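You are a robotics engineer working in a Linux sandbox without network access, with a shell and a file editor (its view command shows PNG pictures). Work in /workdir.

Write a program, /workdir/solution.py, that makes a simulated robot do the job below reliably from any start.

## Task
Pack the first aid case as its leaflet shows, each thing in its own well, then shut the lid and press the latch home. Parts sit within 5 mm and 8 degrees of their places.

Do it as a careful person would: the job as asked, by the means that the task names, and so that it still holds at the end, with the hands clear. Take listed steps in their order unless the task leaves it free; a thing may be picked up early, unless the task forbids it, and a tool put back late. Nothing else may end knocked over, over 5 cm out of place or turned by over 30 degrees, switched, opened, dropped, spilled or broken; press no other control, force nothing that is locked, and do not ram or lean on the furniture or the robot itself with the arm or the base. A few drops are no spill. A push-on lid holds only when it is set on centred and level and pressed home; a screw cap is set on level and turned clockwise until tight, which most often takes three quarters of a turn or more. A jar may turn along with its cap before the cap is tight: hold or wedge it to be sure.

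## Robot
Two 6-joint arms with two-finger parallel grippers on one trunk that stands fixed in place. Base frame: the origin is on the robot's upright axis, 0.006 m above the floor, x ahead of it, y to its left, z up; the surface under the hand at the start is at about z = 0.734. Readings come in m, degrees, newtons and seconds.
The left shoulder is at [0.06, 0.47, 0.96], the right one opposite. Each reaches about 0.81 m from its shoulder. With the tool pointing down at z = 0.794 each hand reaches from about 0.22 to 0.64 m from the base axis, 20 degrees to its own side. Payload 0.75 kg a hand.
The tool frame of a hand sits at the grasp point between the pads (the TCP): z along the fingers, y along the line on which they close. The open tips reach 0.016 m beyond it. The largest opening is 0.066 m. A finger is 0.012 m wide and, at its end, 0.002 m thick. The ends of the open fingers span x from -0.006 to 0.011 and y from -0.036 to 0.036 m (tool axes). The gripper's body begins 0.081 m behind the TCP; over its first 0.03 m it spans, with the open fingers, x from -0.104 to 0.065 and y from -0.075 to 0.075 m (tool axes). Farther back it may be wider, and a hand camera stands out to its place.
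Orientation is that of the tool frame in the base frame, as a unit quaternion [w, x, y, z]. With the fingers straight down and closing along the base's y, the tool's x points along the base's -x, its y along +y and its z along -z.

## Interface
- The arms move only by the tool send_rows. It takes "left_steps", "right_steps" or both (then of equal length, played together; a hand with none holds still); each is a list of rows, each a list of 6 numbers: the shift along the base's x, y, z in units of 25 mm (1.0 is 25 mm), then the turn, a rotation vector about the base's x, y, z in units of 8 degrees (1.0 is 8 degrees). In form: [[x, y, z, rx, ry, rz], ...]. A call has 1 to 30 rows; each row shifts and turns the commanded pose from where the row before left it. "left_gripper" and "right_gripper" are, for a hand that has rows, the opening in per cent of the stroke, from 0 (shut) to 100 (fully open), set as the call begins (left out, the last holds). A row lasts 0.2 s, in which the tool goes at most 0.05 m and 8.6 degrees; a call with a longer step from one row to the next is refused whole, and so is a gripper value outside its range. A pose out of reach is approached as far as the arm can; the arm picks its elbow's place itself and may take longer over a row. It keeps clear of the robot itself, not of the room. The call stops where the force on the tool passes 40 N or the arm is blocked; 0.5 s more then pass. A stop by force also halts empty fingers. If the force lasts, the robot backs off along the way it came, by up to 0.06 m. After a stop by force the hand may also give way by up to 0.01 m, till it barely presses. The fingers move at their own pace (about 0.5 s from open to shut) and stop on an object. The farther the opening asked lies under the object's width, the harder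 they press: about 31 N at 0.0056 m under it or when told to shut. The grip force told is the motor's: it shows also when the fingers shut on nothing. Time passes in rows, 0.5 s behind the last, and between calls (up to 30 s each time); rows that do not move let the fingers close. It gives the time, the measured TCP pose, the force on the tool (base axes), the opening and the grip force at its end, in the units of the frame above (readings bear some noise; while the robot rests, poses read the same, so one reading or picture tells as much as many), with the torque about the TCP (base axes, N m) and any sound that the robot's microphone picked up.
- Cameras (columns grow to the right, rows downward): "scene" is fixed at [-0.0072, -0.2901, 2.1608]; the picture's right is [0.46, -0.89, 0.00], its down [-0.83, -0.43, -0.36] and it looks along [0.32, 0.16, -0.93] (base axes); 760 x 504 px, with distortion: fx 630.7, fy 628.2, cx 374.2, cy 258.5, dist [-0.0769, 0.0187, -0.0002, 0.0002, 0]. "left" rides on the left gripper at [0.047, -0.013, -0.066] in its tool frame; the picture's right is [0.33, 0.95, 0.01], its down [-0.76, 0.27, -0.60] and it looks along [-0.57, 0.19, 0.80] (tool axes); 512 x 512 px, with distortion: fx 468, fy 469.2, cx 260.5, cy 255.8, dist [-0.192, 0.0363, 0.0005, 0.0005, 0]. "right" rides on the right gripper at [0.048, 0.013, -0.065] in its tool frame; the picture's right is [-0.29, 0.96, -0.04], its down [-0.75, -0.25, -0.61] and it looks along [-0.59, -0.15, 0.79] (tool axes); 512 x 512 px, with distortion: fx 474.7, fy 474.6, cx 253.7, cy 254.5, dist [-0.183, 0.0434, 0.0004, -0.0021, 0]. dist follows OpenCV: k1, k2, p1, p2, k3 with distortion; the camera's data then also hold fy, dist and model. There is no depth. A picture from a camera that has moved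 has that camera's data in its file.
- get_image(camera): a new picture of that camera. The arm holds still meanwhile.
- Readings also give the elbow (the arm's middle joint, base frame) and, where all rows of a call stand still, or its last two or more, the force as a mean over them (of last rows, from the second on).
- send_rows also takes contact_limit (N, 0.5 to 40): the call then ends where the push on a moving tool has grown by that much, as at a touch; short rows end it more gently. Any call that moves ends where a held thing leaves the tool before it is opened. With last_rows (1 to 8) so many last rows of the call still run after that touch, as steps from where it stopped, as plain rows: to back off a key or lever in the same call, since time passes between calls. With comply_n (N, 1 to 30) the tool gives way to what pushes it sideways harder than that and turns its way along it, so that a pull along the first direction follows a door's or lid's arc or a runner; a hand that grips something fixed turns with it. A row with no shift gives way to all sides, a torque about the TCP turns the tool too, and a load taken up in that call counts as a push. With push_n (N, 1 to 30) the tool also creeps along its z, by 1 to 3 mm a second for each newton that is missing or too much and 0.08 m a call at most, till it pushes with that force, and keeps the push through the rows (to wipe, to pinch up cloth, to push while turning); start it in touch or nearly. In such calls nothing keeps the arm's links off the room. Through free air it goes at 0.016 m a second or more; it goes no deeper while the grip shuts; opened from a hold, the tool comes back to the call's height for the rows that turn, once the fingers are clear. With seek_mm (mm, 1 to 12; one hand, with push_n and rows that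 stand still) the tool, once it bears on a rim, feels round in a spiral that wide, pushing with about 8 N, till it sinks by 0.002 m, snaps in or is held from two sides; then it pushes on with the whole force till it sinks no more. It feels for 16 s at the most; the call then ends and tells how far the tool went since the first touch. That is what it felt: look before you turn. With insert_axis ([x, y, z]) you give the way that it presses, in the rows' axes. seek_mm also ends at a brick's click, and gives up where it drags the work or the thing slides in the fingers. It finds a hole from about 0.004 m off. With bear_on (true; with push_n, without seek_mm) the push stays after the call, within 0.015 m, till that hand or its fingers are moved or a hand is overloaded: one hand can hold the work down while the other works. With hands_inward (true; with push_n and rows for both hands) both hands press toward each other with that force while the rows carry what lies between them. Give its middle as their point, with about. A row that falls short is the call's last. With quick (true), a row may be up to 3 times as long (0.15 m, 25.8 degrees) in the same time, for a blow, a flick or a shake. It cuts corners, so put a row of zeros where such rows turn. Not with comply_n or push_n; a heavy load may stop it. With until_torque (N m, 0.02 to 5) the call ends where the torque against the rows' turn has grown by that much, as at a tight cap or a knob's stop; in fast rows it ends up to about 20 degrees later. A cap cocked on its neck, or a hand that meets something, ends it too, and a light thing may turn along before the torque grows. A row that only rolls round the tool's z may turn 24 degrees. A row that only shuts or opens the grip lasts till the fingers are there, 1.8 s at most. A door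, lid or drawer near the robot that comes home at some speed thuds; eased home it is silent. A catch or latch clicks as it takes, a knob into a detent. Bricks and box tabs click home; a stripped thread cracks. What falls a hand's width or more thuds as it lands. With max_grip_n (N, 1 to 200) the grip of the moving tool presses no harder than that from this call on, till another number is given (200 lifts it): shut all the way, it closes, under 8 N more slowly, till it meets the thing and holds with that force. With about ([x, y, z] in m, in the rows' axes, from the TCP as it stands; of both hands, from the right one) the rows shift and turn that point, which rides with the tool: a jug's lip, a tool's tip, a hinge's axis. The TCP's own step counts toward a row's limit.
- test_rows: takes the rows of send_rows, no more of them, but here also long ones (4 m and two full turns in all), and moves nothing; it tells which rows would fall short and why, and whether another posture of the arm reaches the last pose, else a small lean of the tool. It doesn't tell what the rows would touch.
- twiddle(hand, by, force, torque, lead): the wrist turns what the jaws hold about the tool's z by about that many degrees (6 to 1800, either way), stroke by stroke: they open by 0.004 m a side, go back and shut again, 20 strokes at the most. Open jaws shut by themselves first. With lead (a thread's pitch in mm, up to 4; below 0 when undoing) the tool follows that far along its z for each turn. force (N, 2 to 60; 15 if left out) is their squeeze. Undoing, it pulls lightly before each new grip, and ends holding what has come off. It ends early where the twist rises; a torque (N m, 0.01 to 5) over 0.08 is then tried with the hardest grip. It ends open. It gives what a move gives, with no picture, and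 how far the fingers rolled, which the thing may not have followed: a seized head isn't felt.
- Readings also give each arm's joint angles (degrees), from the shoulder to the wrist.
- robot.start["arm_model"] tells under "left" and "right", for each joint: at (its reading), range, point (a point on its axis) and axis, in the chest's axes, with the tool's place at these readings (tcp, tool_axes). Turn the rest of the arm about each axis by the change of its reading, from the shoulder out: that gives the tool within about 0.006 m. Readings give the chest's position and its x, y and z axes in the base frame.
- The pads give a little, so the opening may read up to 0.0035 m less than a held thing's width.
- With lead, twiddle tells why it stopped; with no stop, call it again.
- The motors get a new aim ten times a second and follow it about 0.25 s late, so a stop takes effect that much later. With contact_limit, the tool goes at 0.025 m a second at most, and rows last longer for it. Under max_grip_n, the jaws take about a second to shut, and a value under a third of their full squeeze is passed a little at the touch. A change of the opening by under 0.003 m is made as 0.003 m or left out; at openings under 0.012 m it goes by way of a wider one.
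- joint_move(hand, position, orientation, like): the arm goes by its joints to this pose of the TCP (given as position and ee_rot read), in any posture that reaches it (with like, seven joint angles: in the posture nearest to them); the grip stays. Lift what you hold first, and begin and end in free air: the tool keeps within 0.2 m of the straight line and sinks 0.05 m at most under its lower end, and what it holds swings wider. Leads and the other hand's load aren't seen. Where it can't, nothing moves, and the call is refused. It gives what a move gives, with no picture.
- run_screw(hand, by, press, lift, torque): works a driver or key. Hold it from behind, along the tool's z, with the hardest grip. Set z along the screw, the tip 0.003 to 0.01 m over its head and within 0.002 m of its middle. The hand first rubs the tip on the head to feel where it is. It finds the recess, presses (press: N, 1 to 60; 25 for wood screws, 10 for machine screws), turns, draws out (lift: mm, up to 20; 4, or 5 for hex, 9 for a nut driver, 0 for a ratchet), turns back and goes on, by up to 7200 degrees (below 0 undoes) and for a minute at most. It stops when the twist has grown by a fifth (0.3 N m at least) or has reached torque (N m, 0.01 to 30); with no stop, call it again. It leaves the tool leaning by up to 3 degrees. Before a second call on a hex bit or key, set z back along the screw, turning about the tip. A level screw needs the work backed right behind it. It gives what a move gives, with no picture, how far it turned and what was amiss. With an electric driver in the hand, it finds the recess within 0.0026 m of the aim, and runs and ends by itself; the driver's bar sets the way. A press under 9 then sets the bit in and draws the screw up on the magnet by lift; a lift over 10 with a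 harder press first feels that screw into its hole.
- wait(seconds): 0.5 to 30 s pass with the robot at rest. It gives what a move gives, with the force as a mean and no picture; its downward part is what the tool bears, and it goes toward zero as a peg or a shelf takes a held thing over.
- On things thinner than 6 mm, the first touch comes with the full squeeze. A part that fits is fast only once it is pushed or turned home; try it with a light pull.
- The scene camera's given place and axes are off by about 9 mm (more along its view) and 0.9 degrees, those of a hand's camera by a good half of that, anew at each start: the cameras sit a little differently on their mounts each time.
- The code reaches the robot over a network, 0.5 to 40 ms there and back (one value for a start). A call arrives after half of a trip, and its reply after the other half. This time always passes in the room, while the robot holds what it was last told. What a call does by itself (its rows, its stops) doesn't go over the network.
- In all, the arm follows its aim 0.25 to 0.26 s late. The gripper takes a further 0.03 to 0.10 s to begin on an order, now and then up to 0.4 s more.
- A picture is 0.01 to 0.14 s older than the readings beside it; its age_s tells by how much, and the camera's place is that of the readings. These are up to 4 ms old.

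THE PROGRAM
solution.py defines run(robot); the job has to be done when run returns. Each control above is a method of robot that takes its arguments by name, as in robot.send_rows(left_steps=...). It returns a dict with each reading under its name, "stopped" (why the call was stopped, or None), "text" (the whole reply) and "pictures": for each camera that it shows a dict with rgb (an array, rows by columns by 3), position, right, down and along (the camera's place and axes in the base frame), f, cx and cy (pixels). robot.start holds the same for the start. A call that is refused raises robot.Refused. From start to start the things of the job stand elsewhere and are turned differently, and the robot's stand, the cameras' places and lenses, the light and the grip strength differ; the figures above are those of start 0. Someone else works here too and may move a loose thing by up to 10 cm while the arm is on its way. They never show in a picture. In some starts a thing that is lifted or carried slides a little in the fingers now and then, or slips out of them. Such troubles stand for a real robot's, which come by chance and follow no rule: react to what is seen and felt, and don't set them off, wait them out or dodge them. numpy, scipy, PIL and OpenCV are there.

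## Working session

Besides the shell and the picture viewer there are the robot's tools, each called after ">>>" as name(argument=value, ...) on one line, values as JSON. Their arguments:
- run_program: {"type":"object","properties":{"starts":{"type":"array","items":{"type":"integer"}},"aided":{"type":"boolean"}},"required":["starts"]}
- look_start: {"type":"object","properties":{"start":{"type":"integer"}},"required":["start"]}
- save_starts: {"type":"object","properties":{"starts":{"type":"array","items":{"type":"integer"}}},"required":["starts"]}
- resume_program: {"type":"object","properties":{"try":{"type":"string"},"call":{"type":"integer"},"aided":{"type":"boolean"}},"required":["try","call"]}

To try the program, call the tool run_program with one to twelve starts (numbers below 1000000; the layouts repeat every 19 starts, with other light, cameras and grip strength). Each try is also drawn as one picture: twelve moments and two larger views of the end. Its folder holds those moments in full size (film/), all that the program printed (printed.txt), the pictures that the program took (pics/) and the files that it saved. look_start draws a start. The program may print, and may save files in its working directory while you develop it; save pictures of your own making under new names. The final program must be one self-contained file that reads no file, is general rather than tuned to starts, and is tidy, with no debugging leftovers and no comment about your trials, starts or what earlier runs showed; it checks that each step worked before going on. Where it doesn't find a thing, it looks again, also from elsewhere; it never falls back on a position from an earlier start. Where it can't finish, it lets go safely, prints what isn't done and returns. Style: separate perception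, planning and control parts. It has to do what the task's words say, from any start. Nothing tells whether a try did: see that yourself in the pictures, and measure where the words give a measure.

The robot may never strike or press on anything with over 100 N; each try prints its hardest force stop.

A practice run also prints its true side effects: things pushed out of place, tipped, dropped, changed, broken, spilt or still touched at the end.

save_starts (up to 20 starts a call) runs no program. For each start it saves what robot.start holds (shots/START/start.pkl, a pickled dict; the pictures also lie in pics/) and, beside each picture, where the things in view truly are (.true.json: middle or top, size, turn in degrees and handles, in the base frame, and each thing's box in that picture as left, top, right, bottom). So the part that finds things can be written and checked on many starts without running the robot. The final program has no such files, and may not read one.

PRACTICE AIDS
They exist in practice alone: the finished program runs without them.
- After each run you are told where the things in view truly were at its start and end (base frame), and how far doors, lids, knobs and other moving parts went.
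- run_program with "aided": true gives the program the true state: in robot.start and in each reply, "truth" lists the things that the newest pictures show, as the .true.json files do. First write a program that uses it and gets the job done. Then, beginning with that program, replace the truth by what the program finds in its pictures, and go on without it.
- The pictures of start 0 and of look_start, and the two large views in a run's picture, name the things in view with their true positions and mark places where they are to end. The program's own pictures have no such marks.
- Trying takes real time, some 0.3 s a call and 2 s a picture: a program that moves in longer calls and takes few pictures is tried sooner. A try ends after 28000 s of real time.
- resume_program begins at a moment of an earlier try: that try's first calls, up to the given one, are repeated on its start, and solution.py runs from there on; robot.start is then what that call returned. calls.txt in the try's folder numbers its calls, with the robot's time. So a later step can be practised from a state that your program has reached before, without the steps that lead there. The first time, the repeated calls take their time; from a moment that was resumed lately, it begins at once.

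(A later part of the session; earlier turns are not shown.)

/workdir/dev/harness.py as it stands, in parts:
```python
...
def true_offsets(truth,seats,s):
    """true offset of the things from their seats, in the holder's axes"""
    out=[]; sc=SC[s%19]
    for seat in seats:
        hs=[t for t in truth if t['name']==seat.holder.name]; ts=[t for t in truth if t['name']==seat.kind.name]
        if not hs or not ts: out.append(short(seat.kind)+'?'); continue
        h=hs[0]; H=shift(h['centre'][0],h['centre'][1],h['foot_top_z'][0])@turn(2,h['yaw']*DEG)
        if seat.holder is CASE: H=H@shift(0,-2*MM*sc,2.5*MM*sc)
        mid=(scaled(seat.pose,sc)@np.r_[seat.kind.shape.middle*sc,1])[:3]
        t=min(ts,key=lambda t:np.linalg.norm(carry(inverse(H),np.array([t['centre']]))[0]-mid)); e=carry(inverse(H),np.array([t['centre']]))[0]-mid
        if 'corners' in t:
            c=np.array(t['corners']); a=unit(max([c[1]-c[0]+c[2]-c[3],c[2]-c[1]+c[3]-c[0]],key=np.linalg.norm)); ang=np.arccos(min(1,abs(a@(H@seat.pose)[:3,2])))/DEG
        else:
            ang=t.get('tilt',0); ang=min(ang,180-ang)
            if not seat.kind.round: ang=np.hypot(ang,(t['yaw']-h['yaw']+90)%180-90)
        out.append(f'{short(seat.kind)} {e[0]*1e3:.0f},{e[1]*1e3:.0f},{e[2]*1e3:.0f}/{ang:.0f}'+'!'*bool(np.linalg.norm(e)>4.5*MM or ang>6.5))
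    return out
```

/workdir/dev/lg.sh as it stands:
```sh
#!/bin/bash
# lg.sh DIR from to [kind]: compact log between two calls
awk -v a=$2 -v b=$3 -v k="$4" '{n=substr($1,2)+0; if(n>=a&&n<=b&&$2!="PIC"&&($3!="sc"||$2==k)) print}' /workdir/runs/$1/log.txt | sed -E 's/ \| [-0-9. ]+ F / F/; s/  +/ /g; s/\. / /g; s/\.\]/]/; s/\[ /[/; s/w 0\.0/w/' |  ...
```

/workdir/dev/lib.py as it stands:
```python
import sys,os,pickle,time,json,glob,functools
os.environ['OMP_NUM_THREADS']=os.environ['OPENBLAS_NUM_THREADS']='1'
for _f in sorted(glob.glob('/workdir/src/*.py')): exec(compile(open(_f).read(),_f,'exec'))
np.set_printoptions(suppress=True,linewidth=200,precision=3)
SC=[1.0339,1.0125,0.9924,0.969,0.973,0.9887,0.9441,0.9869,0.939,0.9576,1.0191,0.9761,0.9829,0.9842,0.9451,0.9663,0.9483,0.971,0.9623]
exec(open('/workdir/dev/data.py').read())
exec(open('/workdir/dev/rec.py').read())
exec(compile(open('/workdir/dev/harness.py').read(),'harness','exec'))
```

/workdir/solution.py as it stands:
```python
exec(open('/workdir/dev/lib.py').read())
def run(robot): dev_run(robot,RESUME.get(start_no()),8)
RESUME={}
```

>>> run_program(starts=[192,194,195,196,197,198], aided=true)

```text
start 192: the program ran to its end; ended at 1657 s after 738 calls; force stops 0; side effects: none; picture: runs/034_start192/film.png
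truly, at the start (base frame, m): first aid case middle [0.398, -0.271, 0.797], turned -95.0 degrees; white dressing carton middle [0.366, -0.612, 0.767], turned 87.0 degrees; purple lozenge carton middle [0.615, -0.591, 0.774], turned -5.0 degrees; yellow plaster carton middle [0.594, -0.14, 0.787], turned 139.0 degrees; small saline bottle middle [0.28, -0.07, 0.807], turned -148.0 degrees; small antiseptic bottle middle [0.446, 0.057, 0.807], turned -8.0 degrees; red balm pot middle [0.449, 0.152, 0.771], turned 114.0 degrees; long crepe bandage middle [0.472, -0.012, 0.763]; long crepe bandage middle [0.401, -0.08, 0.763]; long crepe bandage middle [0.334, 0.229, 0.763]; lift out tray middle [0.462, -0.504, 0.763], turned -101.0 degrees; short crepe bandage middle [0.604, -0.676, 0.761]; plaster tape reel middle [0.573, -0.355, 0.762], turned 72.0 degrees; plaster tape reel middle [0.641, 0.021, 0.762], turned -87.0 degrees; green latch middle [0.551, -0.284, 1.015], turned to 70.0 degrees (shut 0.0, open 80.0); case lid middle [0.537, -0.283, 0.917], turned to 110.0 degrees (shut 0.0, open 110.0)
truly, at the end (base frame, m): first aid case middle [0.366, -0.095, 0.797], turned -97.0 degrees; yellow plaster carton middle [0.356, -0.151, 0.793], turned 83.0 degrees; small saline bottle middle [0.39, -0.201, 0.813], turned -60.0 degrees; small antiseptic bottle middle [0.311, -0.191, 0.813], turned -150.0 degrees; long crepe bandage middle [0.311, -0.105, 0.803]; long crepe bandage middle [0.361, -0.11, 0.803]; long crepe bandage middle [0.412, -0.118, 0.803]; lift out tray middle [0.372, -0.027, 0.827], turned -98.0 degrees; short crepe bandage middle [0.368, -0.066, 0.829]; plaster tape reel middle [0.411, -0.014, 0.83], turned 37.0 degrees; plaster tape reel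 middle [0.338, -0.002, 0.83], turned -46.0 degrees; green case handle middle [0.388, -0.1, 0.891], turned to -0.0 degrees (shut 0.0, open 90.0)
truly, parts that move: green latch turns from 0 (shut) to 80 (open) degrees: 70 at the start, -0 to 70 on the way, -0 at the end; case lid turns from 0 (shut) to 110 (open) degrees: 110 at the start, -0 to 110 on the way, -0 at the end; green case handle turns from 0 (shut) to 90 (open) degrees: 0 at the start, 0 to 0.1 on the way, -0 at the end
318:stopped in row 4 (right hand): the held thing left@['follow', '_send'] | DONE | yello -34,239,-7/55! | long -1,-1,-1/35! | long -1,-0,-1/62! | long 0,-1,-1/38! 738 208

start 194: the program ran to its end; ended at 1170 s after 481 calls; force stops 0; side effects: none; picture: runs/034_start194/film.png
truly, at the start (base frame, m): first aid case middle [0.541, 0.026, 0.791], turned 31.0 degrees; white dressing carton middle [0.384, -0.484, 0.762], turned -38.0 degrees; purple lozenge carton middle [0.574, -0.18, 0.769], turned 24.0 degrees; yellow plaster carton middle [0.701, 0.265, 0.782], turned 159.0 degrees; small saline bottle middle [0.324, -0.093, 0.802], turned -4.0 degrees; small antiseptic bottle middle [0.362, 0.365, 0.802], turned -36.0 degrees; red balm pot middle [0.351, 0.011, 0.766], turned -167.0 degrees; long crepe bandage middle [0.436, 0.247, 0.759]; long crepe bandage middle [0.558, 0.361, 0.759]; long crepe bandage middle [0.299, 0.143, 0.759]; lift out tray middle [0.365, -0.288, 0.758], turned -2.0 degrees; short crepe bandage middle [0.552, -0.308, 0.757]; plaster tape reel middle [0.507, -0.503, 0.758], turned -165.0 degrees; plaster tape reel middle [0.481, 0.398, 0.758], turned 123.0 degrees; green latch middle [0.463, 0.156, 1.006], turned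 to 70.0 degrees (shut 0.0, open 80.0); case lid middle [0.47, 0.144, 0.91], turned to 110.0 degrees (shut 0.0, open 110.0)
truly, at the end (base frame, m): first aid case middle [0.39, -0.002, 0.791], turned 6.0 degrees; white dressing carton middle [0.303, -0.013, 0.767], turned -174.0 degrees; purple lozenge carton middle [0.353, 0.023, 0.774], turned 7.0 degrees; yellow plaster carton middle [0.447, 0.003, 0.788], turned 6.0 degrees; small saline bottle middle [0.285, 0.303, 0.802], turned -136.0 degrees; small antiseptic bottle middle [0.362, 0.365, 0.802], turned -36.0 degrees; red balm pot middle [0.359, -0.042, 0.772], turned 157.0 degrees; long crepe bandage middle [0.436, 0.247, 0.759]; long crepe bandage middle [0.397, 0.029, 0.822]; long crepe bandage middle [0.332, 0.232, 0.759]; lift out tray middle [0.365, -0.288, 0.758], turned -2.0 degrees; short crepe bandage middle [0.552, -0.308, 0.757]; plaster tape reel middle [0.507, -0.503, 0.758], turned -165.0 degrees; plaster tape reel middle [0.481, 0.398, 0.758], turned 123.0 degrees; green latch middle [0.375, 0.149, 1.006], turned to 70.0 degrees (shut 0.0, open 80.0); case lid middle [0.377, 0.135, 0.91], turned to 110.0 degrees (shut 0.0, open 110.0)
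truly, parts that move: green latch turns from 0 (shut) to 80 (open) degrees: 70 at the start, 70 to 70 on the way, 70 at the end; case lid turns from 0 (shut) to 110 (open) degrees: 110 at the start, 110 to 110 on the way, 110 at the end; green case handle turns from 0 (shut) to 90 (open) degrees: 0 at the start, 0 to 0.1 on the way, 0.1 at the end
242:the grip on the yellow plaster carton failed@['pick', 'seize'] | 247:the yellow plaster carton is not where it should b@['pick', 'seize'] | 352:the long crepe bandage is not where it should be@['carry_out', 'verify_seat'] | 481:not found: long crepe bandage@['search'] | long -6,-18,23/43! 481 183

start 195: the program ran to its end; ended at 1896 s after 774 calls; force stops 0; side effects: none; picture: runs/034_start195/film.png
truly, at the start (base frame, m): first aid case middle [0.523, -0.054, 0.791], turned -49.0 degrees; white dressing carton middle [0.396, -0.459, 0.762], turned -29.0 degrees; purple lozenge carton middle [0.322, -0.151, 0.768], turned 38.0 degrees; yellow plaster carton middle [0.448, 0.415, 0.782], turned -79.0 degrees; small saline bottle middle [0.484, 0.227, 0.802], turned -166.0 degrees; small antiseptic bottle middle [0.322, -0.019, 0.802], turned -94.0 degrees; red balm pot middle [0.54, -0.362, 0.766], turned -119.0 degrees; long crepe bandage middle [0.572, 0.285, 0.758]; long crepe bandage middle [0.32, 0.139, 0.758]; long crepe bandage middle [0.444, 0.16, 0.758]; lift out tray middle [0.376, -0.291, 0.758], turned -99.0 degrees; short crepe bandage middle [0.345, 0.285, 0.756]; plaster tape reel middle [0.534, -0.284, 0.757], turned 63.0 degrees; plaster tape reel middle [0.515, -0.559, 0.757], turned -106.0 degrees; green latch middle [0.639, 0.048, 1.009], turned to 70.0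 degrees (shut 0.0, open 80.0); case lid middle [0.628, 0.038, 0.911], turned to 110.0 degrees (shut 0.0, open 110.0)
truly, at the end (base frame, m): first aid case middle [0.451, -0.057, 0.791], turned -73.0 degrees; white dressing carton middle [0.42, 0.029, 0.767], turned 107.0 degrees; purple lozenge carton middle [0.469, -0.013, 0.774], turned 108.0 degrees; yellow plaster carton middle [0.466, -0.111, 0.787], turned 107.0 degrees; small saline bottle middle [0.516, -0.142, 0.807], turned 137.0 degrees; small antiseptic bottle middle [0.443, -0.167, 0.807], turned 1.0 degrees; red balm pot middle [0.404, -0.034, 0.771], turned 60.0 degrees; long crepe bandage middle [0.405, -0.087, 0.797]; long crepe bandage middle [0.453, -0.073, 0.797]; long crepe bandage middle [0.501, -0.058, 0.797]; lift out tray middle [0.427, 0.007, 0.821], turned -72.0 degrees; short crepe bandage middle [0.456, -0.029, 0.833]; plaster tape reel middle [0.534, -0.284, 0.757], turned 63.0 degrees; plaster tape reel middle [0.515, -0.559, 0.757], turned -106.0 degrees
truly, parts that move: green latch turns from 0 (shut) to 80 (open) degrees: 70 at the start, 70 to 70 on the way, 70 at the end; case lid turns from 0 (shut) to 110 (open) degrees: 110 at the start, 110 to 110 on the way, 110 at the end; green case handle turns from 0 (shut) to 90 (open) degrees: 0 at the start, 0 to 0.1 on the way, 0.1 at the end
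491:the short crepe bandage sits badly in the fingers@['carry_out', 'place'] | 537:the short crepe bandage is not where it should be@['lower', 'inspect_load'] | 655:stopped in row 24 (right hand): the arm was blocke@['follow', '_send'] | 774:not found: short crepe bandage@['search'] | long -1,-1,-2/38! | long -1,-1,-2/20! | long -1,-0,-2/54! | short -327,9,-39/15! | short 6,8,11/39! 774 194

start 196: the program ran to its end; ended at 1734 s after 777 calls; force stops 0; side effects: none; picture: runs/034_start196/film.png
truly, at the start (base frame, m): first aid case middle [0.47, -0.245, 0.781], turned -88.0 degrees; white dressing carton middle [0.467, -0.71, 0.752], turned 14.0 degrees; purple lozenge carton middle [0.364, -0.63, 0.759], turned 60.0 degrees; yellow plaster carton middle [0.321, 0.148, 0.772], turned -2.0 degrees; small saline bottle middle [0.331, -0.202, 0.791], turned -176.0 degrees; small antiseptic bottle middle [0.43, -0.025, 0.791], turned 87.0 degrees; red balm pot middle [0.352, -0.061, 0.757], turned 165.0 degrees; long crepe bandage middle [0.531, 0.251, 0.749]; long crepe bandage middle [0.625, 0.18, 0.749]; long crepe bandage middle [0.428, 0.067, 0.749]; lift out tray middle [0.423, -0.518, 0.749], turned -65.0 degrees; short crepe bandage middle [0.551, -0.548, 0.747]; plaster tape reel middle [0.583, -0.151, 0.748], turned -160.0 degrees; plaster tape reel middle [0.635, 0.074, 0.748], turned -69.0 degrees; green latch middle [0.617, -0.241, 0.989], turned to 70.0 degrees (shut 0.0, open 80.0); case lid middle [0.603, -0.241, 0.895], turned to 110.0 degrees (shut 0.0, open 110.0)
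truly, at the end (base frame, m): first aid case middle [0.412, -0.05, 0.781], turned -65.0 degrees; white dressing carton middle [0.372, 0.026, 0.757], turned 115.0 degrees; yellow plaster carton middle [0.434, -0.099, 0.777], turned -64.0 degrees; small saline bottle middle [0.486, -0.124, 0.796], turned -25.0 degrees; small antiseptic bottle middle [0.419, -0.156, 0.796], turned 118.0 degrees; red balm pot middle [0.365, -0.033, 0.762], turned -112.0 degrees; long crepe bandage middle [0.416, -0.062, 0.786]; long crepe bandage middle [0.46, -0.045, 0.787]; long crepe bandage middle [0.372, -0.086, 0.786]; lift out tray middle [0.382, 0.009, 0.81], turned -65.0 degrees; short crepe bandage middle [0.4, -0.02, 0.811]; plaster tape reel middle [0.406, 0.041, 0.813], turned 142.0 degrees; plaster tape reel middle [0.342, 0.01, 0.813], turned 12.0 degrees
truly, parts that move: green latch turns from 0 (shut) to 80 (open) degrees: 70 at the start, -0 to 70 on the way, -0 at the end; case lid turns from 0 (shut) to 110 (open) degrees: 110 at the start, -0 to 110 on the way, -0 at the end; green case handle turns from 0 (shut) to 90 (open) degrees: 0 at the start, 0 to 0.1 on the way, -0 at the end
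369:the long crepe bandage is not where it should be@['measure_load', 'inspect_load'] | 595:the short crepe bandage is not where it should be@['carry_out', 'verify_seat'] | DONE | long -0,-2,-2/28! | long -4,-0,-3/29! | long -4,48,-3/29! | long -0,-1,-2/14! | short 541,-84,-65/89! 777 215

start 197: the program ran to its end; ended at 1393 s after 610 calls; force stops 0; side effects: none; picture: runs/034_start197/film.png
truly, at the start (base frame, m): first aid case middle [0.5, 0.062, 0.796], turned 165.0 degrees; white dressing carton middle [0.499, -0.309, 0.767], turned -7.0 degrees; purple lozenge carton middle [0.55, 0.352, 0.774], turned 4.0 degrees; yellow plaster carton middle [0.432, -0.421, 0.787], turned 34.0 degrees; small saline bottle middle [0.436, 0.468, 0.807], turned 17.0 degrees; small antiseptic bottle middle [0.442, 0.342, 0.807], turned -56.0 degrees; red balm pot middle [0.385, 0.334, 0.771], turned -2.0 degrees; long crepe bandage middle [0.313, 0.228, 0.763]; long crepe bandage middle [0.295, 0.355, 0.763]; long crepe bandage middle [0.614, 0.446, 0.763]; lift out tray middle [0.373, -0.251, 0.763], turned -81.0 degrees; short crepe bandage middle [0.248, 0.448, 0.761]; plaster tape reel middle [0.327, -0.397, 0.762], turned -120.0 degrees; plaster tape reel middle [0.593, -0.161, 0.762], turned -97.0 degrees; green latch middle [0.46, -0.087, 1.014], turned to 70.0 degrees (shut 0.0, open 80.0); case lid middle [0.464, -0.073, 0.916], turned to 110.0 degrees (shut 0.0, open 110.0)
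truly, at the end (base frame, m): first aid case middle [0.39, -0.013, 0.796], turned -170.0 degrees; white dressing carton middle [0.476, 0.007, 0.772], turned 10.0 degrees; yellow plaster carton middle [0.333, -0.021, 0.793], turned -170.0 degrees; small saline bottle middle [0.296, -0.066, 0.812], turned 103.0 degrees; small antiseptic bottle middle [0.283, 0.01, 0.812], turned 54.0 degrees; red balm pot middle [0.417, 0.03, 0.777], turned -21.0 degrees; long crepe bandage middle [0.373, -0.015, 0.802]; long crepe bandage middle [0.363, 0.037, 0.803]; long crepe bandage middle [0.383, -0.063, 0.802]; lift out tray middle [0.456, 0.002, 0.827], turned -170.0 degrees; short crepe bandage middle [0.42, -0.007, 0.829]; plaster tape reel middle [0.482, -0.031, 0.83], turned 32.0 degrees; plaster tape reel middle [0.469, 0.041, 0.83], turned -126.0 degrees
truly, parts that move: green latch turns from 0 (shut) to 80 (open) degrees: 70 at the start, -0 to 70 on the way, -0 at the end; case lid turns from 0 (shut) to 110 (open) degrees: 110 at the start, -0 to 110 on the way, -0 at the end; green case handle turns from 0 (shut) to 90 (open) degrees: 0 at the start, 0 to 0 on the way, -0 at the end
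168:the purple lozenge carton is not where it should b@['pick', 'seize'] | DONE | purpl -156,-425,-6/3! | long 0,-1,-1/18! | long 1,1,-1/14! | long 2,-0,-1/18! 610 194

start 198: the program ran to its end; ended at 1501 s after 619 calls; force stops 0; side effects: none; picture: runs/034_start198/film.png
truly, at the start (base frame, m): first aid case middle [0.524, 0.003, 0.788], turned -30.0 degrees; white dressing carton middle [0.44, -0.376, 0.759], turned -61.0 degrees; purple lozenge carton middle [0.565, -0.389, 0.766], turned 99.0 degrees; yellow plaster carton middle [0.342, 0.222, 0.779], turned -1.0 degrees; small saline bottle middle [0.574, 0.33, 0.798], turned -157.0 degrees; small antiseptic bottle middle [0.419, 0.555, 0.798], turned 23.0 degrees; red balm pot middle [0.67, 0.206, 0.764], turned -114.0 degrees; long crepe bandage middle [0.478, 0.252, 0.756]; long crepe bandage middle [0.276, 0.437, 0.756]; long crepe bandage middle [0.401, 0.339, 0.756]; lift out tray middle [0.411, -0.217, 0.756], turned -62.0 degrees; short crepe bandage middle [0.54, -0.272, 0.754]; plaster tape reel middle [0.309, -0.148, 0.755], turned 52.0 degrees; plaster tape reel middle [0.573, 0.231, 0.755], turned 13.0 degrees; green latch middle [0.597, 0.129, 0.995], turned to 70.0 degrees (shut 0.0, open 80.0); case lid middle [0.59, 0.117, 0.901], turned to 110.0 degrees (shut 0.0, open 110.0)
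truly, at the end (base frame, m): first aid case middle [0.444, 0.001, 0.788], turned -19.0 degrees; white dressing carton middle [0.362, 0.027, 0.764], turned 161.0 degrees; yellow plaster carton middle [0.494, -0.018, 0.784], turned 161.0 degrees; small saline bottle middle [0.547, 0.001, 0.803], turned -82.0 degrees; small antiseptic bottle middle [0.522, -0.069, 0.803], turned 78.0 degrees; long crepe bandage middle [0.442, -0.052, 0.794]; long crepe bandage middle [0.458, -0.005, 0.793]; long crepe bandage middle [0.474, 0.039, 0.793]; lift out tray middle [0.38, 0.02, 0.816], turned -19.0 degrees; short crepe bandage middle [0.407, -0.033, 0.834]; plaster tape reel middle [0.309, -0.148, 0.755], turned 52.0 degrees; plaster tape reel middle [0.573, 0.231, 0.755], turned 13.0 degrees; green plug middle [0.428, 0.792, 0.749], turned 175.0 degrees; green latch middle [0.492, 0.139, 0.995], turned to 70.0 degrees (shut 0.0, open 80.0); green plug middle [0.502, 0.802, 0.749], turned -162.0 degrees; case lid middle [0.488, 0.127, 0.901], turned to 110.0 degrees (shut 0.0, open 110.0)
truly, parts that move: green latch turns from 0 (shut) to 80 (open) degrees: 70 at the start, 70 to 70 on the way, 70 at the end; case lid turns from 0 (shut) to 110 (open) degrees: 110 at the start, 110 to 110 on the way, 110 at the end; green case handle turns from 0 (shut) to 90 (open) degrees: 0 at the start, 0 to 0 on the way, 0 at the end
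483:the short crepe bandage sits badly in the fingers@['carry_out', 'place'] | 488:the short crepe bandage is not where it should be@['measure_load', 'inspect_load'] | 619:not found: short crepe bandage@['search'] | long 0,-1,-2/26! | long -0,-0,-2/25! | long -0,-1,-1/26! | short 6,-41,16/30! 619 178
```

```bash
cd /workdir; sed -i "s/ang=np.arccos(min(1,abs(a@(H@seat.pose)\[:3,2\])))\/DEG/ang=np.arccos(min(1,abs(a@(H@seat.pose)[:3,2])))\/DEG*(seat.kind is SHORT_BANDAGE)/" dev/harness.py; grep -n "MOVE short" runs/034_*/log.txt | cut -c1-150; dev/lg.sh 034_start198 455 490 short; echo; dev/lg.sh 034_start195 465 540 short
```

```text
runs/034_start192/log.txt:794:[587] MOVE short r seat c9 grip (-5.9 0.0 2.5 | -0.0 90.0 0.0) cpu 187
runs/034_start195/log.txt:670:[476] MOVE short l seat c12 grip (-2.4 -0.0 5.9 | -0.0 135.0 0.0) cpu 157
runs/034_start195/log.txt:714:[506] MOVE short l seat c9 grip (-1.6 0.0 6.2 | -0.0 142.5 0.0) cpu 160
runs/034_start196/log.txt:697:[507] MOVE short r seat c12 grip (-5.6 0.0 2.4 | 0.0 90.0 -0.0) cpu 166
runs/034_start196/log.txt:894:[640] MOVE short r seat c12 grip (-5.6 -0.0 2.4 | -0.0 90.0 0.0) cpu 195
runs/034_start197/log.txt:611:[470] MOVE short l seat c12 grip (-2.4 0.0 5.9 | -0.0 135.0 0.0) cpu 172
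runs/034_start198/log.txt:649:[466] MOVE short r seat c13 grip (-5.3 0.0 3.1 | 0.0 97.5 -0.0) cpu 159
[455] move r settle by 0.2 1.4 1.0 miss 0.2 0.9 0.6 F[-8 -21 -1] w017 
[456] move r settle by -0.2 -0.9 -0.6 miss -0.2 0.2 1.3 F[11 24 -2] w017 
[457] move r lower by 0.2 -0.2 -21.3 miss 0.7 -1.2 -0.7 F[1 2 4] w017 
[458] load shift (-0.1 -0.1 0.4 | -0.1 0.5 -0.0)
[459] move r lower by -0.7 1.1 -14.3 miss 0.0 -1.3 1.5 F[-3 -6 5] w017 
[459] release at 0.5 -1.3 1.5 0.4 tilt 22.6
[460] grip r 18.3 -> 18.7 0.0 
[462] move r let_go by 3.1 -0.9 24.8 miss 0.5 0.4 1.1 F[-1 -1 -8] w187 
[463] move r withdraw by 0.0 0.0 20.0 miss -0.5 -0.5 0.6 F[-1 -1 -6] w187 
[464] grip r 66.0 -> 65.6 0.0 
[466] suppose 1 0.78 -0.9 -1.0 -0.3 0.5
[466] suppose 1 0.78 -1.0 -1.1 -0.4 0.5
[466] DONE tray r seat c2 [-1.0 -0.9 -0.2 / 0.5] TRUE tray -2,-1,-0/0 ''
[466] MOVE short r seat c13 grip (-5.3 0.0 3.1 | 0.0 97.5 -0.0) cpu 159
[469] short sc 0.62 col 1.00 sh 1.00 n 156 sur 2.9
[470] grip r 44.0 -> 43.5 0.1 
[471] move r seize by 3.1 -31.1 -30.3 miss -0.1 0.0 0.1 F[2 1 4] w435 
[472] move r seize by 0.1 -0.0 -20.1 miss 0.2 -0.0 -0.3 F[4 1 4] w435 
[473] short sc 0.67 col 1.00 sh 1.00 n 149 sur 1.9
[474] move r settle by -0.3 3.4 -23.6 miss -0.5 0.1 -0.2 F[0 -0 4] w435 
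[475] grip r 28.0 -> 27.5 0.0 
[476] grip r 24.2 -> 24.7 0.0 
[477] grip r 21.4 -> 21.8 0.1 
[478] grip r 18.5 -> 19.0 0.3 
[479] grip r 19.0 -> 19.0 0.3 
[480] move r withdraw by 0.0 0.0 30.0 miss 1.0 0.0 1.5 F[0 0 -7] w189 
[481] short sc 0.46 col 0.90 sh 0.80 n 84 sur 3.9
[481] load shift (3.0 1.5 6.7 | 0.2 13.4 -4.7)
[482] move r place by -123.6 281.3 87.2 miss 0.5 0.9 0.9 F[-1 -2 2] w189 
[483] short sc 0.18 col 0.67 sh 0.78 n 95 sur 3.5
[483] short sc 0.37 col 0.82 sh 0.87 n 103 sur 4.5
[483] load shift (11.0 1.6 15.0 | 0.2 0.1 -0.2)
[483] witness shift 0.0 0.0 0.0 | 0.0 0.0 0.0
[483] DONE short r seat c13 [-2.5 -9.7 33.0 / 0.4] TRUE short 6,-41,16/30! Setback('the short crepe bandage sits badly in the fing
[483] SETBACK the short crepe bandage sits badly in the fingers ['carry_out', 'place']
[484] short sc 0.37 col 0.83 sh 0.86 n 101 sur 0.6
[484] load shift (0.4 -0.1 0.1 | -0.2 -0.2 0.2)
[485] move r withdraw by -2.9 -2.9 19.6 miss 0.6 1.0 3.5 F[2 2 -6] w189 
[486] short sc 0.27 col 0.76 sh 0.87 n 104 sur 1.4
[486] load shift (-0.6 0.0 -0.7 | 0.7 0.9 0.4)
[487] move r place by -23.5 -196.1 -88.0 miss -0.5 0.7 0.2 F[10 10 -4] w189 
[488] short sc 0.02 col 0.04 sh 0.90 n 108 sur 1.0
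[488] short sc 0.04 col 0.03 sh 0.87 n 112 sur 2.1
[488] SETBACK the short crepe bandage is not where it should be ['place', 'measure_load', 'inspect_load']
[489] grip r 42.0 -> 41.8 0.2 
[490] move r rise by 0.0 0.0 80.0 miss -1.3 0.3 -0.0 F[-1 -0 -8] w418 

[465] move r settle by 1.1 1.4 2.2 miss 0.6 0.2 -0.6 F[3 3 2] w018 
[466] move r lower by -0.6 -0.2 -19.4 miss 0.2 -0.7 1.1 F[2 2 4] w018 
[467] load shift (0.0 -0.0 0.1 | -0.1 -0.1 -0.0)
[468] move r lower by -0.2 0.7 -18.0 miss -0.7 -0.6 1.3 F[-4 -3 4] w018 
[468] release at 0.4 -1.0 1.3 0.4 tilt 15.3
[469] grip r 18.4 -> 19.0 0.0 
[472] move r let_go by -1.9 6.0 24.2 miss 0.1 0.3 1.6 F[3 3 -5] w19 
[473] move r withdraw by 0.0 -4.2 19.6 miss 0.1 0.1 0.7 F[1 1 -6] w19 
[474] grip r 66.0 -> 65.8 0.0 
[476] suppose 1 0.75 0.0 -0.8 0.3 0.3
[476] suppose 1 0.75 0.0 -0.9 0.4 0.3
[476] DONE tray r seat c2 [-0.1 -0.8 0.4 / 0.3] TRUE tray 0,-2,-0/1 ''
[476] MOVE short l seat c12 grip (-2.4 -0.0 5.9 | -0.0 135.0 0.0) cpu 157
[479] short sc 0.57 col 1.00 sh 1.00 n 159 sur 0.6
[480] grip l 51.4 -> 51.0 0.0 
[481] move l seize by -17.7 -11.3 -32.3 miss 1.0 -0.1 1.5 F[4 0 4] w51 
[482] move l seize by -1.0 0.1 -21.5 miss -1.6 -0.1 0.9 F[-5 2 5] w51 
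[483] short sc 0.61 col 0.99 sh 1.00 n 129 sur 0.8
[484] move l settle by 1.2 0.0 -25.7 miss -0.0 -0.3 0.0 F[-8 2 6] w51 
[485] grip l 29.4 -> 29.1 0.1 
[486] grip l 25.8 -> 25.7 0.0 
[487] grip l 22.4 -> 22.6 0.0 
[488] grip l 19.3 -> 16.9 0.5 
[489] grip l 16.9 -> 16.9 0.1 
[490] move l withdraw by 0.0 0.0 30.0 miss 0.5 -0.2 -0.2 F[11 -4 -8] w169 
[491] short sc 0.35 col 0.85 sh 0.72 n 65 sur 0.9
[491] load shift (0.8 0.7 -0.7 | -1.1 1.0 1.5)
[491] DONE short l seat c12 [-327.7 6.4 -35.4 / 11.6] TRUE short -327,9,-39/15! Setback('the short crepe bandage sits badly in the
[491] SETBACK the short crepe bandage sits badly in the fingers ['carry_out', 'place']
[492] short sc 0.35 col 0.85 sh 0.72 n 66 sur 0.4
[492] load shift (0.0 -0.1 0.0 | -0.3 0.3 0.2)
[493] move l withdraw by -0.0 0.0 20.0 miss 0.0 0.2 -0.2 F[8 -3 -8] w169 
[494] short sc 0.36 col 0.87 sh 0.72 n 67 sur 0.4
[494] load shift (-0.2 -0.1 -0.0 | 0.1 -0.3 -0.0)
[495] move l place by 4.7 -155.5 4.5 miss 0.3 1.4 -0.7 F[1 -1 5] w169 
[496] short sc 0.35 col 0.76 sh 0.45 n 69 sur 0.3
[496] load shift (0.1 0.0 0.1 | 0.0 -0.1 0.0)
[497] move l place by -0.2 -1.3 -13.4 miss -0.5 0.7 -0.8 F[-4 8 5] w169 
[498] move l place by 0.5 -0.8 -5.0 miss -0.3 -0.1 -0.2 F[-5 8 5] w169 
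[499] move l lower by 0.3 0.1 -11.8 miss 0.6 -0.7 0.2 F[-5 9 6] w169 
[500] short sc 0.20 col 0.74 sh 0.48 n 73 sur 2.0
[500] short sc 0.23 col 0.73 sh 0.48 n 70 sur 2.1
[500] load shift (2.4 0.4 -1.7 | -0.9 9.2 2.2)
[501] grip l 36.4 -> 35.9 0.1 
[502] move l let_go by 12.1 1.0 21.8 miss -0.1 0.1 -0.1 F[-2 2 -7] w359 
[503] move l withdraw by 15.0 0.0 26.0 miss 0.2 -0.4 -0.6 F[-2 1 -7] w359 
[504] grip l 66.0 -> 66.0 0.2 
[506] short sc 0.40 col 0.95 sh 1.00 n 123 sur 1.4
[506] MOVE short l seat c9 grip (-1.6 0.0 6.2 | -0.0 142.5 0.0) cpu 160
[508] short sc 0.31 col 0.89 sh 1.00 n 137 sur 0.8
[509] grip l 51.4 -> 51.5 0.1 
[510] move l seize by 57.8 27.6 -18.9 miss 0.2 -0.9 0.7 F[0 -3 4] w515 
[511] move l seize by -6.4 0.9 -30.0 miss 0.2 0.0 0.6 F[1 1 3] w515 
[512] short sc 0.34 col 0.78 sh 0.85 n 113 sur 3.0
[513] move l settle by -3.8 1.0 -27.0 miss 0.6 0.1 0.7 F[-3 6 6] w515 
[514] grip l 29.4 -> 29.6 0.0 
[515] grip l 26.3 -> 26.5 0.1 
[516] grip l 23.2 -> 23.7 0.1 
[517] grip l 20.4 -> 20.8 0.0 
[518] grip l 17.5 -> 17.9 0.3 
[519] grip l 17.9 -> 17.9 0.1 
[520] move l withdraw by 0.0 -0.0 20.0 miss 0.1 0.9 -2.1 F[4 -7 -8] w179 
[521] short sc 0.37 col 0.81 sh 0.43 n 65 sur 1.8
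[521] load shift (-0.5 -1.8 2.6 | 1.2 -0.5 -0.4)
[523] move l place by 76.7 -168.0 81.9 miss -0.3 -0.0 -0.7 F[-10 26 1] w179 
[524] short sc 0.37 col 0.93 sh 0.81 n 77 sur 2.8
[524] load shift (-1.3 0.0 0.6 | 0.1 3.9 -1.1)
[524] witness shift 0.0 0.0 0.0 | 0.0 0.0 0.0
[525] move l place by 1.0 -0.3 3.0 miss -0.6 -1.0 2.9 F[5 -13 -5] w179 
[526] short sc 0.38 col 0.94 sh 0.80 n 74 sur 2.3
[526] load shift (-0.5 0.4 0.5 | 0.5 3.1 -0.1)
[526] witness shift 0.0 0.0 0.0 | 0.0 0.0 0.0
[527] move l place by 0.8 1.2 -15.2 miss -1.2 1.7 -5.0 F[-11 24 1] w179 
[528] move l place by 1.3 -1.6 -1.6 miss 0.2 -0.0 0.9 F[-3 5 2] w179 
[529] short sc 0.24 col 0.46 sh 0.74 n 70 sur 4.0
[529] short sc 0.25 col 0.55 sh 0.76 n 79 sur 2.5
[529] load shift (0.1 -1.3 4.2 | -0.0 0.1 0.4)
[531] short sc 0.30 col 0.79 sh 0.44 n 84 sur 3.8
[531] witness shift -0.6 -1.9 10.1 | 2.0 0.2 0.1
[532] move l settle by -0.9 -2.3 -7.4 miss -0.1 -2.0 2.6 F[-8 16 2] w179 
[533] move l settle by 0.1 2.0 -2.6 miss -0.4 1.7 -3.6 F[-10 23 2] w179 
[534] move l settle by 0.4 -1.7 3.6 miss 0.7 -1.0 2.6 F[-10 21 -0] w179 
[535] move l settle by -0.7 1.0 -2.6 miss 0.3 0.3 -0.8 F[-2 5 2] w179 
[536] move l lower by -0.3 -0.3 -5.8 miss 0.3 -2.3 3.9 F[-3 6 3] w179 
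[537] short sc 0.16 col 0.54 sh 0.78 n 80 sur 2.0
[537] short sc 0.14 col 0.43 sh 0.73 n 74 sur 1.6
[537] DONE short l seat c9 [2.3 -0.1 27.4 / 0.1] TRUE short 6,8,11/39! Setback('the short crepe bandage is not where it should be'
[537] SETBACK the short crepe bandage is not where it should be ['carry_out', 'place', 'lower', 'inspect_load']
[538] grip l 35.4 -> 35.1 0.1 
[539] move l withdraw by -10.6 10.6 26.0 miss 0.9 -1.1 2.2 F[13 -25 -2] w351 
[540] move l rise by 0.0 -0.0 20.0 miss -0.3 -0.9 1.4 F[-0 2 -7] w351 
```

```bash
cd /workdir; python dev/show.py -s400 034_start198 473:short 481:short 483:short 034_start195 491:short 508:short 531:short; dev/lg.sh 034_start192 594 625 short | grep -v "move r \(settle\|place\)"; echo; dev/lg.sh 034_start196 513 596 short | grep  "grip\|load\|witness\|release\|lower\|DONE"; echo;  dev/lg.sh 034_start196 645 690 short | grep  "grip\|load\|witness\|release\|lower\|DONE"; echo; dev/lg.sh 034_start197 476 505 short| grep  "grip\|load\|witness\|release\|lower\|DONE"
```

```text
[594] short sc 0.64 col 1.00 sh 0.86 n 105 sur 2.8
[596] grip r 29.5 -> 30.1 0.0 
[597] grip r 26.8 -> 27.0 0.1 
[598] grip r 23.7 -> 22.0 0.2 
[599] grip r 18.7 -> 17.0 0.3 
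[600] grip r 17.0 -> 17.0 0.1 
[601] move r withdraw by 0.0 -0.0 30.0 miss 0.5 -0.6 -1.7 F[-2 0 -8] w17 
[602] short sc 0.35 col 0.96 sh 0.56 n 58 sur 2.3
[602] load shift (-2.9 -0.5 2.0 | 0.1 -3.7 -2.1)
[605] short sc 0.37 col 0.93 sh 0.63 n 63 sur 2.5
[605] load shift (0.3 0.5 -0.1 | -0.3 -0.7 -0.7)
[605] witness shift 0.0 0.0 0.0 | 0.0 0.0 0.0
[608] short sc 0.37 col 0.97 sh 0.62 n 45 sur 2.3
[608] load shift (0.1 0.5 0.0 | -0.1 -1.1 -0.3)
[610] short sc 0.37 col 0.96 sh 0.57 n 112 sur 2.4
[610] witness shift 0.4 0.9 1.5 | 5.1 0.0 -0.6
[614] move r lower by -0.4 0.5 -6.5 miss -0.3 -0.3 -1.3 F[3 3 4] w17 
[615] short sc 0.52 col 0.98 sh 0.52 n 36 sur 1.3
[615] load shift (0.7 0.0 0.2 | -0.8 0.3 -0.4)
[615] release at 0.5 -0.2 21.6 0.3 tilt 0.9
[616] grip r 25.5 -> 25.1 0.2 
[617] move r let_go by 0.0 -0.0 10.0 miss -1.2 -1.3 -2.6 F[-1 -1 -7] w251 
[618] grip r 36.5 -> 36.3 0.1 
[620] move r let_go by -0.1 0.1 25.0 miss -0.4 -0.7 -2.6 F[0 -0 -6] w363 
[621] move r withdraw by 0.0 -0.0 20.0 miss -0.9 -0.9 -1.6 F[0 -0 -6] w363 
[622] grip r 66.0 -> 66.0 0.0 
[624] suppose 1 0.38 0.2 2.8 2.1 3.1
[624] suppose 1 0.38 0.2 3.0 3.3 3.8
[624] short sc 0.39 col 0.98 sh 1.00 n 157 sur 3.2
[624] DONE short r seat c9 [-0.2 2.8 2.1 / 3.4] TRUE short -0,2,0/2 ''
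[624] MOVE reel r seat c1 grip (3.3 -4.0 18.8 | -70.2 -150.6 -9.2) cpu 191

[515] grip r 28.2 -> 28.6 0.0 
[516] grip r 25.3 -> 25.6 0.1 
[517] grip r 22.3 -> 22.7 0.1 
[518] grip r 19.4 -> 19.9 0.0 
[519] grip r 19.9 -> 19.9 0.0 
[521] load shift (4.3 0.2 2.7 | -0.0 -1.7 1.6)
[524] load shift (4.8 1.5 15.2 | 0.3 -1.9 2.2)
[524] witness shift 0.0 0.0 0.0 | 0.0 0.0 0.0
[526] load shift (-3.3 1.9 13.3 | 0.4 -2.1 -0.6)
[526] witness shift 0.0 0.0 0.0 | 0.0 0.0 0.0
[528] load shift (-2.3 1.7 9.2 | 0.1 -4.6 0.2)
[528] witness shift 0.0 0.0 0.0 | 0.0 0.0 0.0
[531] load shift (2.9 1.2 -2.2 | 0.3 -2.7 -0.2)
[539] witness shift -1.6 -3.9 -19.0 | -0.3 -0.9 -6.2
[544] move r lower by -0.8 -0.1 -16.8 miss 0.7 1.3 1.9 F[3 3 6] w199 
[545] load shift (-0.7 -2.0 -6.1 | -0.4 2.4 -2.0)
[551] load shift (0.2 1.3 -2.8 | 0.9 0.4 0.8)
[551] witness shift 0.0 0.0 0.0 | 0.0 0.0 0.0
[554] load shift (1.5 0.5 -1.1 | -0.3 -0.2 -0.6)
[561] witness shift 0.2 0.0 -0.1 | 0.1 -0.1 -0.0
[566] move r lower by 0.7 0.8 -14.7 miss 0.0 1.2 2.8 F[3 4 4] w199 
[567] load shift (0.3 2.1 -8.8 | 0.0 1.6 0.4)
[572] load shift (1.9 1.1 -1.3 | 1.7 -0.0 -0.0)
[572] witness shift 0.0 0.0 0.0 | 0.0 0.0 0.0
[575] load shift (0.5 1.2 -0.8 | 1.1 1.1 0.3)
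[581] witness shift -0.3 -0.2 -0.7 | -0.1 -0.1 -0.0
[583] move r lower by 0.4 0.6 -15.3 miss 0.4 0.4 0.1 F[2 2 5] w199 
[584] load shift (2.5 -2.6 0.9 | -0.4 2.0 -0.3)
[584] release at -2.8 4.0 12.8 2.2 tilt 9.0
[585] grip r 35.2 -> 34.9 0.0 
[589] grip r 66.0 -> 65.9 0.1 
[595] DONE short r seat c12 [0.0 0.0 -0.0 / 0.0] TRUE short 541,-84,-65/89! Setback('the short crepe bandage is not where it shoul

[650] grip r 28.2 -> 28.5 0.0 
[651] grip r 25.2 -> 25.5 0.0 
[652] grip r 22.2 -> 22.5 0.1 
[653] grip r 19.2 -> 19.3 0.1 
[654] grip r 16.0 -> 16.4 0.1 
[655] grip r 16.4 -> 16.4 0.3 
[657] load shift (0.5 0.3 3.3 | 0.1 -0.9 -1.7)
[659] load shift (-0.7 -0.4 0.5 | -0.2 0.3 -0.4)
[659] witness shift 0.0 0.0 0.0 | 0.0 0.0 0.0
[662] load shift (-0.8 0.0 0.6 | -0.9 1.8 -0.1)
[664] witness shift 0.4 0.3 1.2 | -0.4 -0.1 0.2
[667] move r lower by 0.0 -0.2 -6.6 miss -0.1 0.1 1.5 F[2 3 4] w164 
[668] load shift (0.4 0.1 0.4 | 0.4 0.4 -0.2)
[668] release at -0.0 0.3 23.3 0.5 tilt 1.2
[669] grip r 31.2 -> 31.4 0.0 
[673] grip r 66.0 -> 66.0 0.0 
[675] DONE short r seat c12 [1.7 3.6 2.0 / 1.4] TRUE short -3,3,-1/1 ''
[675] MOVE reel r seat c2 grip (-4.6 5.5 16.3 | 147.5 -68.8 39.5) cpu 199
[679] grip r 60.1 -> 60.0 0.0 
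[684] grip r 0.0 -> 35.3 17.1 
[686] load shift (0.1 0.1 -0.2 | -0.1 -0.6 -0.0)
[690] load shift (-0.0 0.0 0.0 | 0.1 0.2 0.1)
[690] witness shift 0.0 0.0 0.0 | 0.0 0.0 0.0

[479] grip l 29.2 -> 30.6 0.1 
[480] grip l 27.3 -> 27.6 0.1 
[481] grip l 24.3 -> 23.6 0.1 
[482] grip l 20.3 -> 19.8 0.5 
[483] grip l 19.8 -> 19.8 0.1 
[485] load shift (0.5 0.6 -1.1 | -0.3 0.4 0.4)
[487] load shift (-0.1 -0.2 -0.4 | 1.5 -1.8 -0.6)
[487] witness shift 0.0 0.0 0.0 | 0.0 0.0 0.0
[490] load shift (-0.2 -0.3 0.2 | 0.7 -2.1 -1.1)
[492] witness shift 0.3 0.4 -2.2 | 0.6 0.1 0.1
[497] move l lower by 0.7 0.1 -7.2 miss 0.8 -0.2 -0.4 F[4 -2 4] w196 
[498] load shift (-0.1 -0.7 0.6 | -0.1 0.6 -0.4)
[498] release at -1.1 0.9 22.5 0.6 tilt 47.9
[499] grip l 25.2 -> 25.6 0.0 
[501] grip l 40.2 -> 40.7 0.2 
[505] grip l 66.0 -> 65.5 0.0 
```

View /workdir/tmp/show.png

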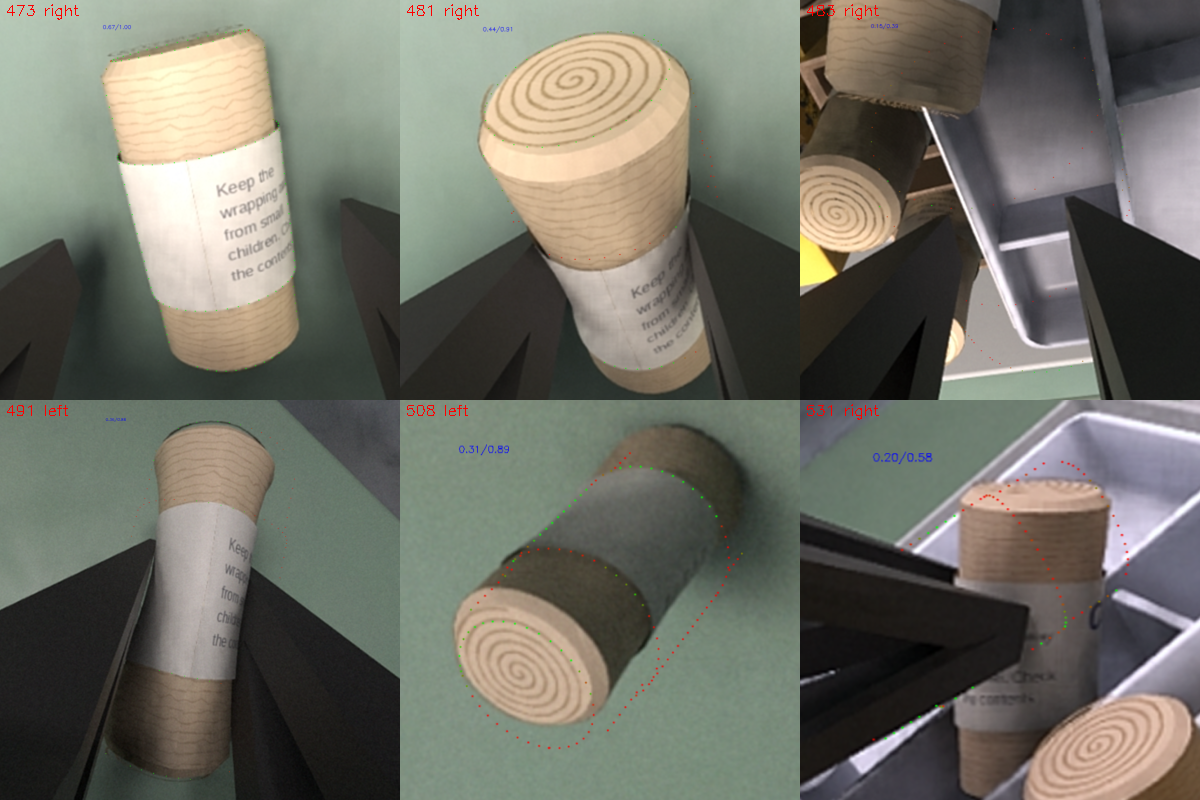

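```bash
cd /workdir; ls -d runs/03[123]*; for d in runs/03[123]*; do echo $d; cut -c1-600 $d/printed.txt | head -14; done; cat runs/033*/solution.py | head -50; cat src/15_robot.py | sed -n 45,90p
```

```text
runs/031_start192
runs/032_start192
runs/033_start191
runs/031_start192
Traceback (most recent call last):
  File "solution.py", line 3, in run
    job=begin(robot,('030_start192',424)); w=job.world; H=job.hands; P=job.packer
  File "harness", line 72, in begin
  File "harness", line 69, in load_job
  File "harness", line 11, in loads
  File "harness", line 9, in persistent_load
KeyError: 'latch'
runs/032_start192
lifted 437 rect 24.3 29.1 half 49.0
hang 442 rect 27.3 19.7 half 48.0
30s 445 rect 27.3 19.7 half 48.0
Setback('the long crepe bandage is not where it should be')
465 7
runs/033_start191
(-11.0 0.0 -5.6 | 109.6 -0.0 142.8)
pre 0.0319 [31.9, 31.9] [0.0, 0.0, 0.0, 0.0, 0.1]
28.6 29.0 [29.0, 29.0] [0.2, 0.0, 0.2, 0.1, 0.0]
25.7 26.1 [26.1, 26.1] [0.0, 0.4, 0.0, 0.1, 0.4]
  lifted [[0.358, 0.263, 0.764]] 0.0261
22.8 21.2 [21.2, 21.2] [0.6, 0.1, 0.5, 0.5, 0.3]
  lifted [[0.357, 0.264, 0.768]] 0.0212
17.9 17.7 [17.7, 17.7] [0.3, 0.8, 0.6, 0.5, 0.0]
  lifted [[0.357, 0.264, 0.768]] 0.0177
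exec(open('/workdir/dev/lib.py').read())
def run(robot):
    job=begin(robot,('030_start191',381)); w=job.world; H=job.hands; P=job.packer
    try:
        m=job.planner.packing_move(); h,t=m.hand,m.thing; print(st6(m.grip))
        class Stop(Exception): pass
        old=H.grip
        def g(h,o,s=None):
            if s: raise Stop
            return old(h,o)
        H.grip=g; m.grip=m.held=m.grip@shift(z=.006)
        try: P.seize(m)
        except Stop: pass
        del H.grip; T=w.tool(h)
        def rd(tag):
            o=[G.r.wait(seconds=.5) for _ in range(5)]; print(tag,[round(x[h+'_width']*1e3,1) for x in o[::4]],[x[h+'_gripper_force'] for x in o])
        x=H.grip(h,.032); rd(f'pre {x}')
        for i in range(4):
            a=x-.0033; x=H.grip(h,a,20); rd(f'{a*1e3:.1f} {x*1e3:.1f}')
            if i:
                H.slide(h,shift(z=.02)@T,.012); o=G.r.get_image(camera=h); print('  lifted',[k['centre'] for k in o['truth'] if 'short' in k['name']],w.stances[h].opening); H.slide(h,T,.01)
    except Exception as e: print(repr(e)[:100]); log(traceback.format_exc())
    return np.stack([waist, lean - crank, bend + crank, heading(rest[..., :3, 2]),
                     np.arccos(np.clip(rest[..., 2, 2], -1, 1)),
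                     np.arctan2(rest[..., 2, 1], -rest[..., 2, 0])], -1)


def weight_torques(hand, q):
    frames, torques = link_frames(hand, q), np.zeros(q.shape)
    for link, mass, centre in MASSES:
        place = carry(frames[..., link, :, :], np.array([centre]))[..., 0, :]
        for joint in range(link + 1):
            moment = np.cross(place - frames[..., joint, :3, 3], -9.81 * mass * Z)
            torques[..., joint] += (moment * frames[..., joint, :3, AXES[joint]]).sum(-1)
    return torques


def finger_points(side, opening, heights):
    """Points (height, 5, 3) along the four long edges and the back of a finger."""
    half, inner, outer = (np.interp(heights, FINGER[:, 0], FINGER[:, k]) * MM for k in (1, 2, 3))
    rows = [np.c_[PAD[0] + k * half, side * (opening / 2 + face), np.asarray(heights) * MM]
            for k, face in ((-1, inner), (1, inner), (-1, outer), (0, outer), (1, outer))]
    return np.stack(rows, 1)


def hand_shape(opening, scale):
    """The gripper as the cameras see it, in the units of things of that scale."""
    shape, heights = Shape(), np.r_[-72, -52:17:4]
    for side in (-1, 1):
        for section, below in zip(finger_points(side, opening, heights[1:]) / MM, heights):
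            low, high = np.r_[section.min(0)[:2], below], section.max(0)
            shape.faces(*np.c_[low, high] / scale, BLACK)
    for block in PALM.blocks / MM / scale:
        shape.faces(*np.c_[block[:3] - block[3:6], block[:3] + block[3:6]], BLACK)
    return shape.finish()


def spheres_in(shape, radius):
    """Rows of centre and radius that fill the blocks of a shape."""
    rows = []
    for block in shape.blocks:
        inner = np.maximum(block[3:6] - 0.75 * radius, 0)
        grid = [middle + np.linspace(-half, half, int(np.ceil(half / (0.75 * radius))) + 1)
                for middle, half in zip(block[:3], inner)]
        rows += [(*centre, radius) for centre in itertools.product(*grid)]
    return np.array(rows)
```

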